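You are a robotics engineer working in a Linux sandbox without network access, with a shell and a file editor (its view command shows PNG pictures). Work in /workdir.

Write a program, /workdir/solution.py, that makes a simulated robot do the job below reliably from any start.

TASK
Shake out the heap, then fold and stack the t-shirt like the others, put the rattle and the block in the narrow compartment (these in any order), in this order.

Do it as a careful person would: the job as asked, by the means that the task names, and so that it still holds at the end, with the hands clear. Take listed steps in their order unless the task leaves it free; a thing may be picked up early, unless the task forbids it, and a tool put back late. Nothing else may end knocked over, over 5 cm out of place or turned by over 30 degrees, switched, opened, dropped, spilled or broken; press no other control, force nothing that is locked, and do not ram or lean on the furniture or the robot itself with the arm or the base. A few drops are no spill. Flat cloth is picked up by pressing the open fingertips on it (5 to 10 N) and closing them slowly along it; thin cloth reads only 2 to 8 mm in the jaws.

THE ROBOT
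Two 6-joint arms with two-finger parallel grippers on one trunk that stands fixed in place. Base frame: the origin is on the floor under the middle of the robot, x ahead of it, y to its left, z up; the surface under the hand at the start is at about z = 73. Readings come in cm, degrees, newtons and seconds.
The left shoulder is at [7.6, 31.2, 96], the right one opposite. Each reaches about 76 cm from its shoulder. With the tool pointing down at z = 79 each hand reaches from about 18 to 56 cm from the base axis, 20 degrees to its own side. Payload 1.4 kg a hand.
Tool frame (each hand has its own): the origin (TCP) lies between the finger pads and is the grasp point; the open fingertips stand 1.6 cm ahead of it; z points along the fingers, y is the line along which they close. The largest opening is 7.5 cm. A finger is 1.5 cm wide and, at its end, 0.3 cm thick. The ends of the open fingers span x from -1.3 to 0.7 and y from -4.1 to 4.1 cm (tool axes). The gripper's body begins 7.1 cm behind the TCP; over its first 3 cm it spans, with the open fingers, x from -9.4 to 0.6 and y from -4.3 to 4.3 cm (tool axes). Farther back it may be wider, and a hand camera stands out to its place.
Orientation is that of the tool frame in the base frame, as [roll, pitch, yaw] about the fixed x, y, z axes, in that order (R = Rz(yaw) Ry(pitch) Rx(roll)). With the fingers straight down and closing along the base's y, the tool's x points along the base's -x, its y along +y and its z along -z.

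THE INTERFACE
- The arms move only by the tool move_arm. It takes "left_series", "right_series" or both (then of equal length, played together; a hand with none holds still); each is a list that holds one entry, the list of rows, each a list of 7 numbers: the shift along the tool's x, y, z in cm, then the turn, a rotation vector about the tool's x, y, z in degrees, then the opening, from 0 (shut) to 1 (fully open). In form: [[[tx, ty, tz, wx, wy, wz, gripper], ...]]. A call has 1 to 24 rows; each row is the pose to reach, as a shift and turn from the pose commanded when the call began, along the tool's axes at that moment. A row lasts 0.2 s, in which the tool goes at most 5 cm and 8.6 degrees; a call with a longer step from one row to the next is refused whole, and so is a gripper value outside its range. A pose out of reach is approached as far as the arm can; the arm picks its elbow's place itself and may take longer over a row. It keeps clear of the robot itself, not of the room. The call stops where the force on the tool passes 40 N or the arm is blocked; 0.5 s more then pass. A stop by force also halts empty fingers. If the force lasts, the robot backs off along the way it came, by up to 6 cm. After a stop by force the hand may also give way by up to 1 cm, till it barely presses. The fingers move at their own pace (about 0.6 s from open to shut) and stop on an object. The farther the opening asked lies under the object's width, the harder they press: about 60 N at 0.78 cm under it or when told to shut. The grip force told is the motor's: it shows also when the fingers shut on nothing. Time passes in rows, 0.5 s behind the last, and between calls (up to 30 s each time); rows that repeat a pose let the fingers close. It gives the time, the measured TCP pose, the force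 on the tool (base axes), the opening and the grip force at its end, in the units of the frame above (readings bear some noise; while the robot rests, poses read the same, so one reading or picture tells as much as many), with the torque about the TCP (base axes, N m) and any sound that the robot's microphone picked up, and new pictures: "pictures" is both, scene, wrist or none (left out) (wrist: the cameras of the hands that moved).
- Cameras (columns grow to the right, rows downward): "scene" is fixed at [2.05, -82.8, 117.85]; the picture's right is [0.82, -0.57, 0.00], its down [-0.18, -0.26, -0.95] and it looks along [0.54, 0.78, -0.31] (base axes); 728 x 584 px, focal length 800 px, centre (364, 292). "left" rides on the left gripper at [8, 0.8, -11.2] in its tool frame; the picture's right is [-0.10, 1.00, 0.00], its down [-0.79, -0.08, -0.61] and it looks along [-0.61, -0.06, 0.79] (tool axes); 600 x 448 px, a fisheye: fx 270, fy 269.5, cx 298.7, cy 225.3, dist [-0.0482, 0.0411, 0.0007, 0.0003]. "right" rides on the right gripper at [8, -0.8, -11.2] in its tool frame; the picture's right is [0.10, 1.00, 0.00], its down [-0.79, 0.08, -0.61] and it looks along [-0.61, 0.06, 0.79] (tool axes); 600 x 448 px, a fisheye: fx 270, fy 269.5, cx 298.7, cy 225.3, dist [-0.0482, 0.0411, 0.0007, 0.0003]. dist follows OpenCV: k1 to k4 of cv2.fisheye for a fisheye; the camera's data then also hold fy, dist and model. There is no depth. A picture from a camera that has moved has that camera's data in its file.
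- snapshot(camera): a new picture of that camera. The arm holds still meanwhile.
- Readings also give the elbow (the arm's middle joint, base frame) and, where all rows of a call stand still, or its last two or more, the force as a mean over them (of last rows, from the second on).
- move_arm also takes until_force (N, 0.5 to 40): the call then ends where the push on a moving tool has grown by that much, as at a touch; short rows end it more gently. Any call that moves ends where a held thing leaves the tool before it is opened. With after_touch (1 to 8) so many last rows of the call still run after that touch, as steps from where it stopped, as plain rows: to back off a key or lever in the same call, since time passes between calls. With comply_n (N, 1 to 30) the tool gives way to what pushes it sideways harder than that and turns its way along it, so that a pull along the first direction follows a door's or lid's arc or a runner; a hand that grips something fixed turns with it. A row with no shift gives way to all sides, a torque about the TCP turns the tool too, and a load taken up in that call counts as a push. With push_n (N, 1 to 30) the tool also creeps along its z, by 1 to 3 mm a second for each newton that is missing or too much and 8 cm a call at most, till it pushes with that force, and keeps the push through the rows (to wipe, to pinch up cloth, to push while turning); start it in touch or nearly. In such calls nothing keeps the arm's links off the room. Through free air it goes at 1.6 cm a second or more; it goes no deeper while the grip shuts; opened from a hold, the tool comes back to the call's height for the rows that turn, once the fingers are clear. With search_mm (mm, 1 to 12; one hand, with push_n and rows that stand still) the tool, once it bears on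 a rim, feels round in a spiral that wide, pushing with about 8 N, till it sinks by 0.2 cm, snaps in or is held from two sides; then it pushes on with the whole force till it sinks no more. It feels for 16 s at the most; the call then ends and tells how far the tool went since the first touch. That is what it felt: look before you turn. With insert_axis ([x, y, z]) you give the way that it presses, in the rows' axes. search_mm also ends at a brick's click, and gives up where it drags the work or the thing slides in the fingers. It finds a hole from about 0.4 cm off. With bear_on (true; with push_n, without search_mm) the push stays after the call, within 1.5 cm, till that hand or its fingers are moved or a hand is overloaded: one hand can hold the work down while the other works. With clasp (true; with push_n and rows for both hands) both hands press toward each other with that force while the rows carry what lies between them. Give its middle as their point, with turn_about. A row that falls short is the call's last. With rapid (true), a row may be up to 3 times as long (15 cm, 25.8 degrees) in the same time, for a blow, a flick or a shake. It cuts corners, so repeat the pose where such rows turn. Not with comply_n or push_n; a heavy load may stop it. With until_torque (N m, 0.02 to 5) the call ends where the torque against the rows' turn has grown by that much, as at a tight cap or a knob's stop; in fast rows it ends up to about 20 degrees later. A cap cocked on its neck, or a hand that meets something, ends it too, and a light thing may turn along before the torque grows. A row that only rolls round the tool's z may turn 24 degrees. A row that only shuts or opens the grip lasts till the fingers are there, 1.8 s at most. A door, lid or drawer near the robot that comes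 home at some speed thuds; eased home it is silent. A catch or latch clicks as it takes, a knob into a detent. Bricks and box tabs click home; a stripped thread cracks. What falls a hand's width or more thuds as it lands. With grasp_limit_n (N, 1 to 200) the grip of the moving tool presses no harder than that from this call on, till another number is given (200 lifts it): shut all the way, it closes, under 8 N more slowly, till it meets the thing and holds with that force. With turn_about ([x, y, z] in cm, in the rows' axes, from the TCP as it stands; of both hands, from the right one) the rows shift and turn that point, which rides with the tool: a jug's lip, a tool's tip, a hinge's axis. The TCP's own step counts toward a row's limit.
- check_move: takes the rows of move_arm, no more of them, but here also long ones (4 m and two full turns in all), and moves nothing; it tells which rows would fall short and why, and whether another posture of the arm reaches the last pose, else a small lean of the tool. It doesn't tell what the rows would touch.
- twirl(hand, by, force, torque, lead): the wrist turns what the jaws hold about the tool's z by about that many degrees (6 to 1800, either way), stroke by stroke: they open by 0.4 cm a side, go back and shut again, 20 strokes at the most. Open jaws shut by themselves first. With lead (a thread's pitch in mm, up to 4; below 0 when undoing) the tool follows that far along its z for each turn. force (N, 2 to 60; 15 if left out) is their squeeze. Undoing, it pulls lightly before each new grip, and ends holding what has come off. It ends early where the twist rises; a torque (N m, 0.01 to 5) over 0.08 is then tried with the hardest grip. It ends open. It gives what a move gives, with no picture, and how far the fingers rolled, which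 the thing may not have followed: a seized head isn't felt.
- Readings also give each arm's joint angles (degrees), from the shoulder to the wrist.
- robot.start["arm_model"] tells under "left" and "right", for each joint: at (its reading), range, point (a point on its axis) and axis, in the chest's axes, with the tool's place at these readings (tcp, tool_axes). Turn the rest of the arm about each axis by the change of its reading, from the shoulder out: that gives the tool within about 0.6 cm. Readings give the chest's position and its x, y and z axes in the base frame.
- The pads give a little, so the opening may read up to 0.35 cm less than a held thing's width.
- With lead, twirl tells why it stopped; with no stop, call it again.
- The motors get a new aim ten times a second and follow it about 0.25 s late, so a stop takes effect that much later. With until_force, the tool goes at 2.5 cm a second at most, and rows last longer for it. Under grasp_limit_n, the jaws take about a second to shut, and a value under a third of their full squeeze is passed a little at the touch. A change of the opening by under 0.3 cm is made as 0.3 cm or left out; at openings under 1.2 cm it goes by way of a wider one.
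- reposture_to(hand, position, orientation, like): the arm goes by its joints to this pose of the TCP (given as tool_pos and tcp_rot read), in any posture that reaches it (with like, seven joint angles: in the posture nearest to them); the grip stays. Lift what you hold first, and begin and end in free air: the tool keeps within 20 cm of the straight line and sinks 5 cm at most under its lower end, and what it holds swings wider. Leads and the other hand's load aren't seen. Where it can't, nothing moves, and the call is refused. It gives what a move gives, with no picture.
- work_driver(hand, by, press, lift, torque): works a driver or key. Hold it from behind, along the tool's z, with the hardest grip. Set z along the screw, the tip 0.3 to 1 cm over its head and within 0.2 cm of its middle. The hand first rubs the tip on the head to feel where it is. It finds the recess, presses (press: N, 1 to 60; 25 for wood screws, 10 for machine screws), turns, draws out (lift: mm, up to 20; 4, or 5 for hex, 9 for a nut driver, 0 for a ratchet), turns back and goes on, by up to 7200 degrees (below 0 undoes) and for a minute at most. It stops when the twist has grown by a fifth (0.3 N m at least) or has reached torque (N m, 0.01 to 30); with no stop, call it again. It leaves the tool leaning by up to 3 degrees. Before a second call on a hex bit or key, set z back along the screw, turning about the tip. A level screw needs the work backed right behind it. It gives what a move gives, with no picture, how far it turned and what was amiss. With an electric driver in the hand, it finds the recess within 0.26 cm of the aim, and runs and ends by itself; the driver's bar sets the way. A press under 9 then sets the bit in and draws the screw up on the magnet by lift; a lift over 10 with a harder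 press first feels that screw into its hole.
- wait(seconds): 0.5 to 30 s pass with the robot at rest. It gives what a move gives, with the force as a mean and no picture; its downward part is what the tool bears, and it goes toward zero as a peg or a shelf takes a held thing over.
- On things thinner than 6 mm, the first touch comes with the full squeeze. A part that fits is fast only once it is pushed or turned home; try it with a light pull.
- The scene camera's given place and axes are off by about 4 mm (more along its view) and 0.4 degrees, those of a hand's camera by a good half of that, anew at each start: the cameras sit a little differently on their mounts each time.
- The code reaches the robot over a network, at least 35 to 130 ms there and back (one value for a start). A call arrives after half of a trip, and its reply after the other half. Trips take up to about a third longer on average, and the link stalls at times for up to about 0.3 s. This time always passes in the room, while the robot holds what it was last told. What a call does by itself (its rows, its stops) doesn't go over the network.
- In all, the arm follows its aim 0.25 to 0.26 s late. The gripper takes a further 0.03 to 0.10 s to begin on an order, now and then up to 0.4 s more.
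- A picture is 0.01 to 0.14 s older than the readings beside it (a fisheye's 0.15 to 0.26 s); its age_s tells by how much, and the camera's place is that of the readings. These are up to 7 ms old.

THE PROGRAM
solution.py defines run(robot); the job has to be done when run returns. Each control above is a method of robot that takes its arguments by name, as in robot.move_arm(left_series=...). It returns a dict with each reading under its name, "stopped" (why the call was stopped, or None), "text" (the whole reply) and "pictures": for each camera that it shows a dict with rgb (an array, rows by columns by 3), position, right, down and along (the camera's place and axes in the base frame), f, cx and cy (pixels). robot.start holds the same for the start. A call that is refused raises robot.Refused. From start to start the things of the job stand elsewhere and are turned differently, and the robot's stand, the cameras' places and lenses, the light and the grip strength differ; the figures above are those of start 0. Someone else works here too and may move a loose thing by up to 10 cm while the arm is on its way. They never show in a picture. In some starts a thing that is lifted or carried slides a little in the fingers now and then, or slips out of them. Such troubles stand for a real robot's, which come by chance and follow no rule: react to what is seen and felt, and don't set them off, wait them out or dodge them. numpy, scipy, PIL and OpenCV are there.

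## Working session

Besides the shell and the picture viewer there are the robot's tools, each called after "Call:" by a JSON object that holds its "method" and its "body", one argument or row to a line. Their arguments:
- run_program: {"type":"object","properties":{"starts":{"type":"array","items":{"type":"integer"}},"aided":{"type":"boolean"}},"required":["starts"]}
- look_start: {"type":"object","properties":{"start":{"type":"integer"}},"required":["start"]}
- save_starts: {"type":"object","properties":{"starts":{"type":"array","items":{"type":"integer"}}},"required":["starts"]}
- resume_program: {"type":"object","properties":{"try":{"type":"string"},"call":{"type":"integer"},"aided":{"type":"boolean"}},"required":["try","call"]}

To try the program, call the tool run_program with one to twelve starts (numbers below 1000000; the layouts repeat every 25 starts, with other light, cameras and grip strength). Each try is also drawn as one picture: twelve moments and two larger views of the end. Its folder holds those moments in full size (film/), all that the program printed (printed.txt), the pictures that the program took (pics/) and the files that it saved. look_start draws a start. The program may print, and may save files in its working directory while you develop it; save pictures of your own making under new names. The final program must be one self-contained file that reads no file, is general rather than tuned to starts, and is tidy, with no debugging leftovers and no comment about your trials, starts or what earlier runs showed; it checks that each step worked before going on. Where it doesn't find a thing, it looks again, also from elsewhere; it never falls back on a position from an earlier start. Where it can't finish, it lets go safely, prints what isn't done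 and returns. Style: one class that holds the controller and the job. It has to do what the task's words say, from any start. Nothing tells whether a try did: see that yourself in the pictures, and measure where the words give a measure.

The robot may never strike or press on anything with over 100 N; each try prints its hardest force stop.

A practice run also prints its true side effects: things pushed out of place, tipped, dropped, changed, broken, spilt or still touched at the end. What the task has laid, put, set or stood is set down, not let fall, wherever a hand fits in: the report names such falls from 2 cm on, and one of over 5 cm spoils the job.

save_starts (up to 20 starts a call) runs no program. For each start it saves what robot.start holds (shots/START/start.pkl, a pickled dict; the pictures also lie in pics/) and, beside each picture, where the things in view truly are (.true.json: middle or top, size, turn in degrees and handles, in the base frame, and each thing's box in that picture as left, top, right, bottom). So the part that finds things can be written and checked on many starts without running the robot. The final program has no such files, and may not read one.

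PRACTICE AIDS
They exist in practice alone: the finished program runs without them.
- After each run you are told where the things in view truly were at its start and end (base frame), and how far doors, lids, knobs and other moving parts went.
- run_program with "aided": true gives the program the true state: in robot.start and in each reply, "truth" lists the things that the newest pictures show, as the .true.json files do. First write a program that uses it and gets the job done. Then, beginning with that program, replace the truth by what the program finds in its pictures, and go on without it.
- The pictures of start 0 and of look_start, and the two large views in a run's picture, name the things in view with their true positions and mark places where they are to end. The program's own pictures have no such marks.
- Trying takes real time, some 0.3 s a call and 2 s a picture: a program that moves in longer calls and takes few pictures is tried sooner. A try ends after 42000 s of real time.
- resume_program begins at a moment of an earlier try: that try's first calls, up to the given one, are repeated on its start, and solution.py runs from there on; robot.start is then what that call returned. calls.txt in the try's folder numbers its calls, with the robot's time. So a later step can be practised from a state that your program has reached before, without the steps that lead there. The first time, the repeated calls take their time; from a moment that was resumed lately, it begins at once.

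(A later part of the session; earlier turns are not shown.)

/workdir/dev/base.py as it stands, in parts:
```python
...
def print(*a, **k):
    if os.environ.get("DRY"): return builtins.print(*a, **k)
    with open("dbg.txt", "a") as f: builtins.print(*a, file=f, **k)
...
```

View /tmp/v.png

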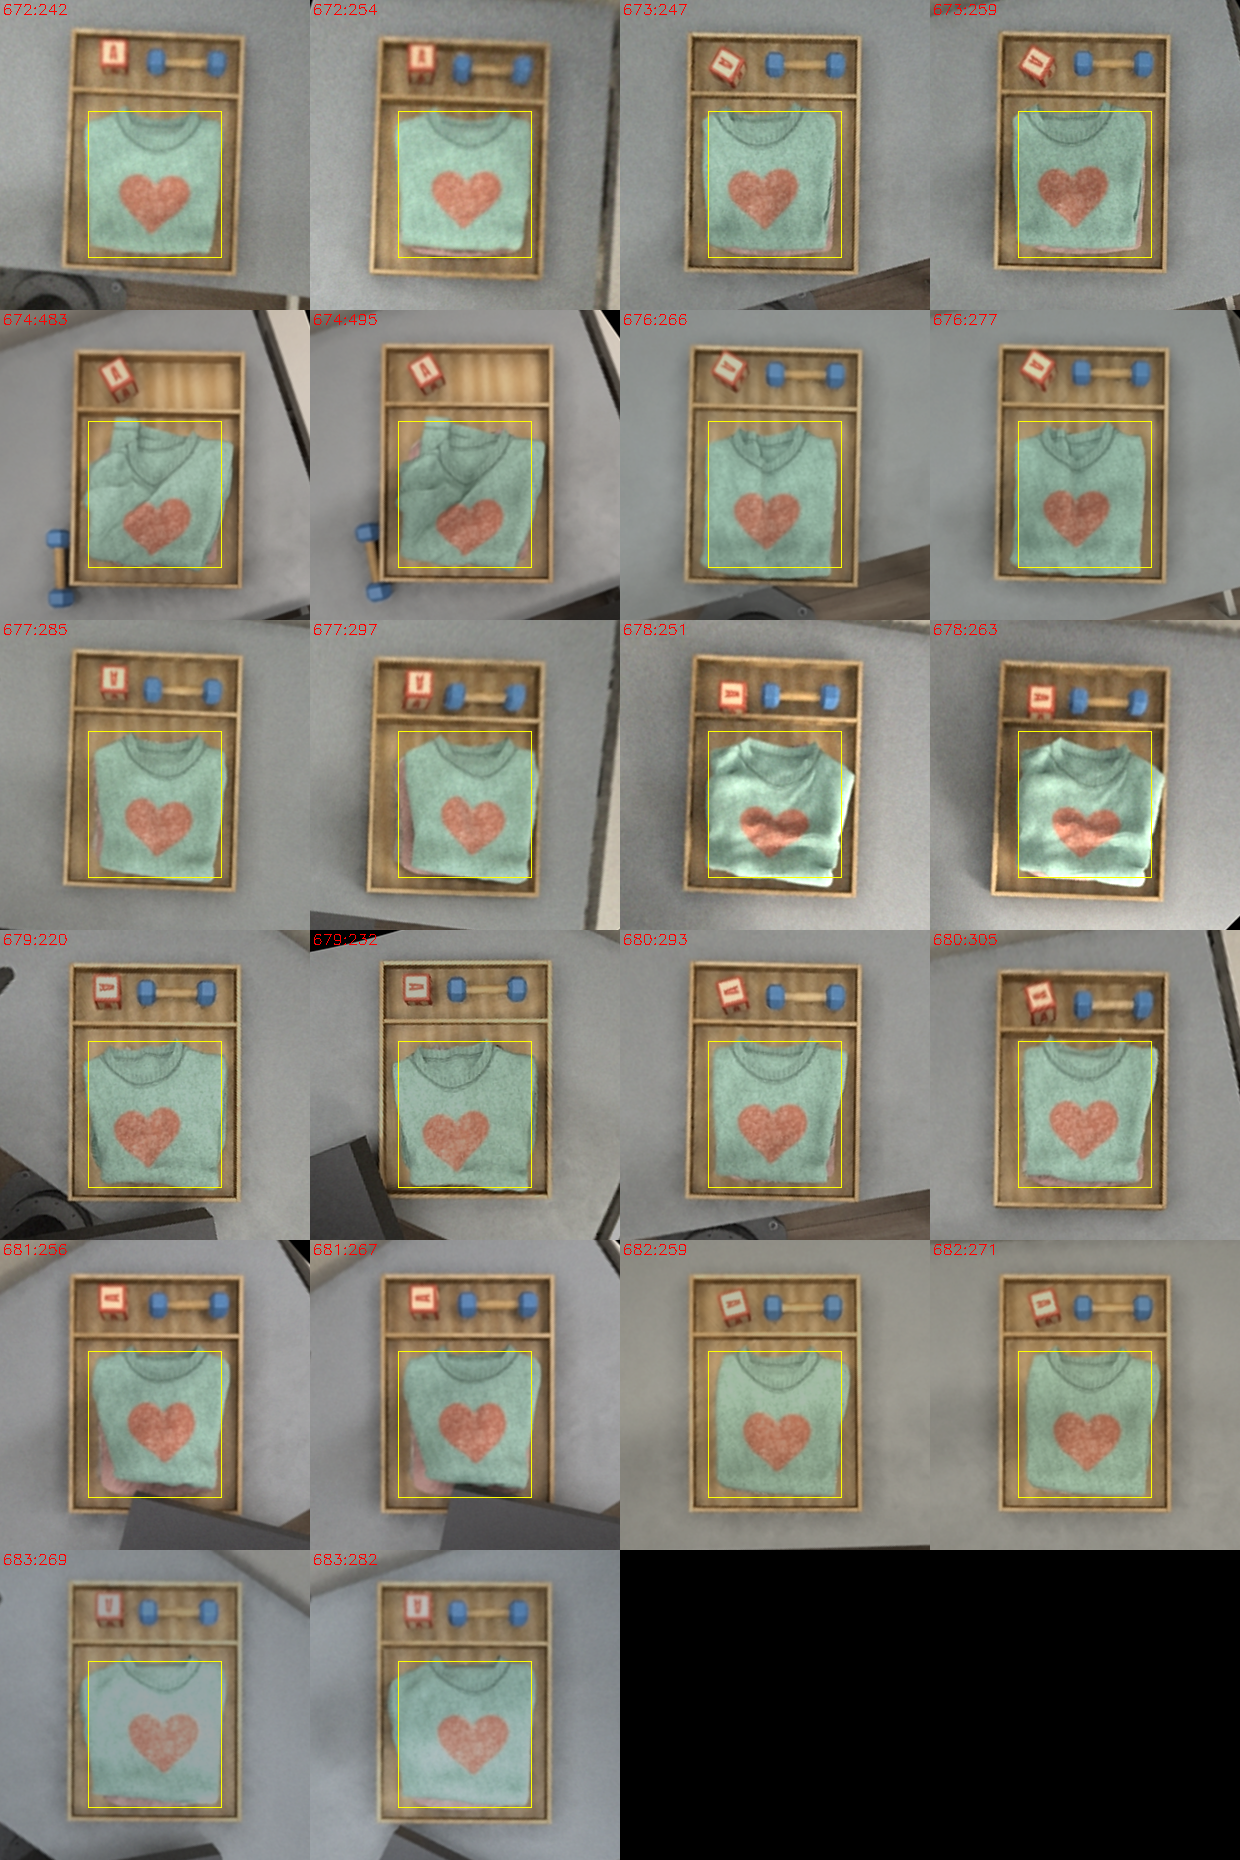

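```bash
cd /workdir; python -c "import ast;t=ast.parse(open('solution.py').read());print([(type(n).__name__,n.name) for n in t.body if isinstance(n,ast.ClassDef)], any(getattr(n,'name','')=='run' for n in t.body))"; grep -nE "open\(|truth|pickle|imwrite" solution.py | head
```

```text
[('ClassDef', 'GiftPacker')] True
```

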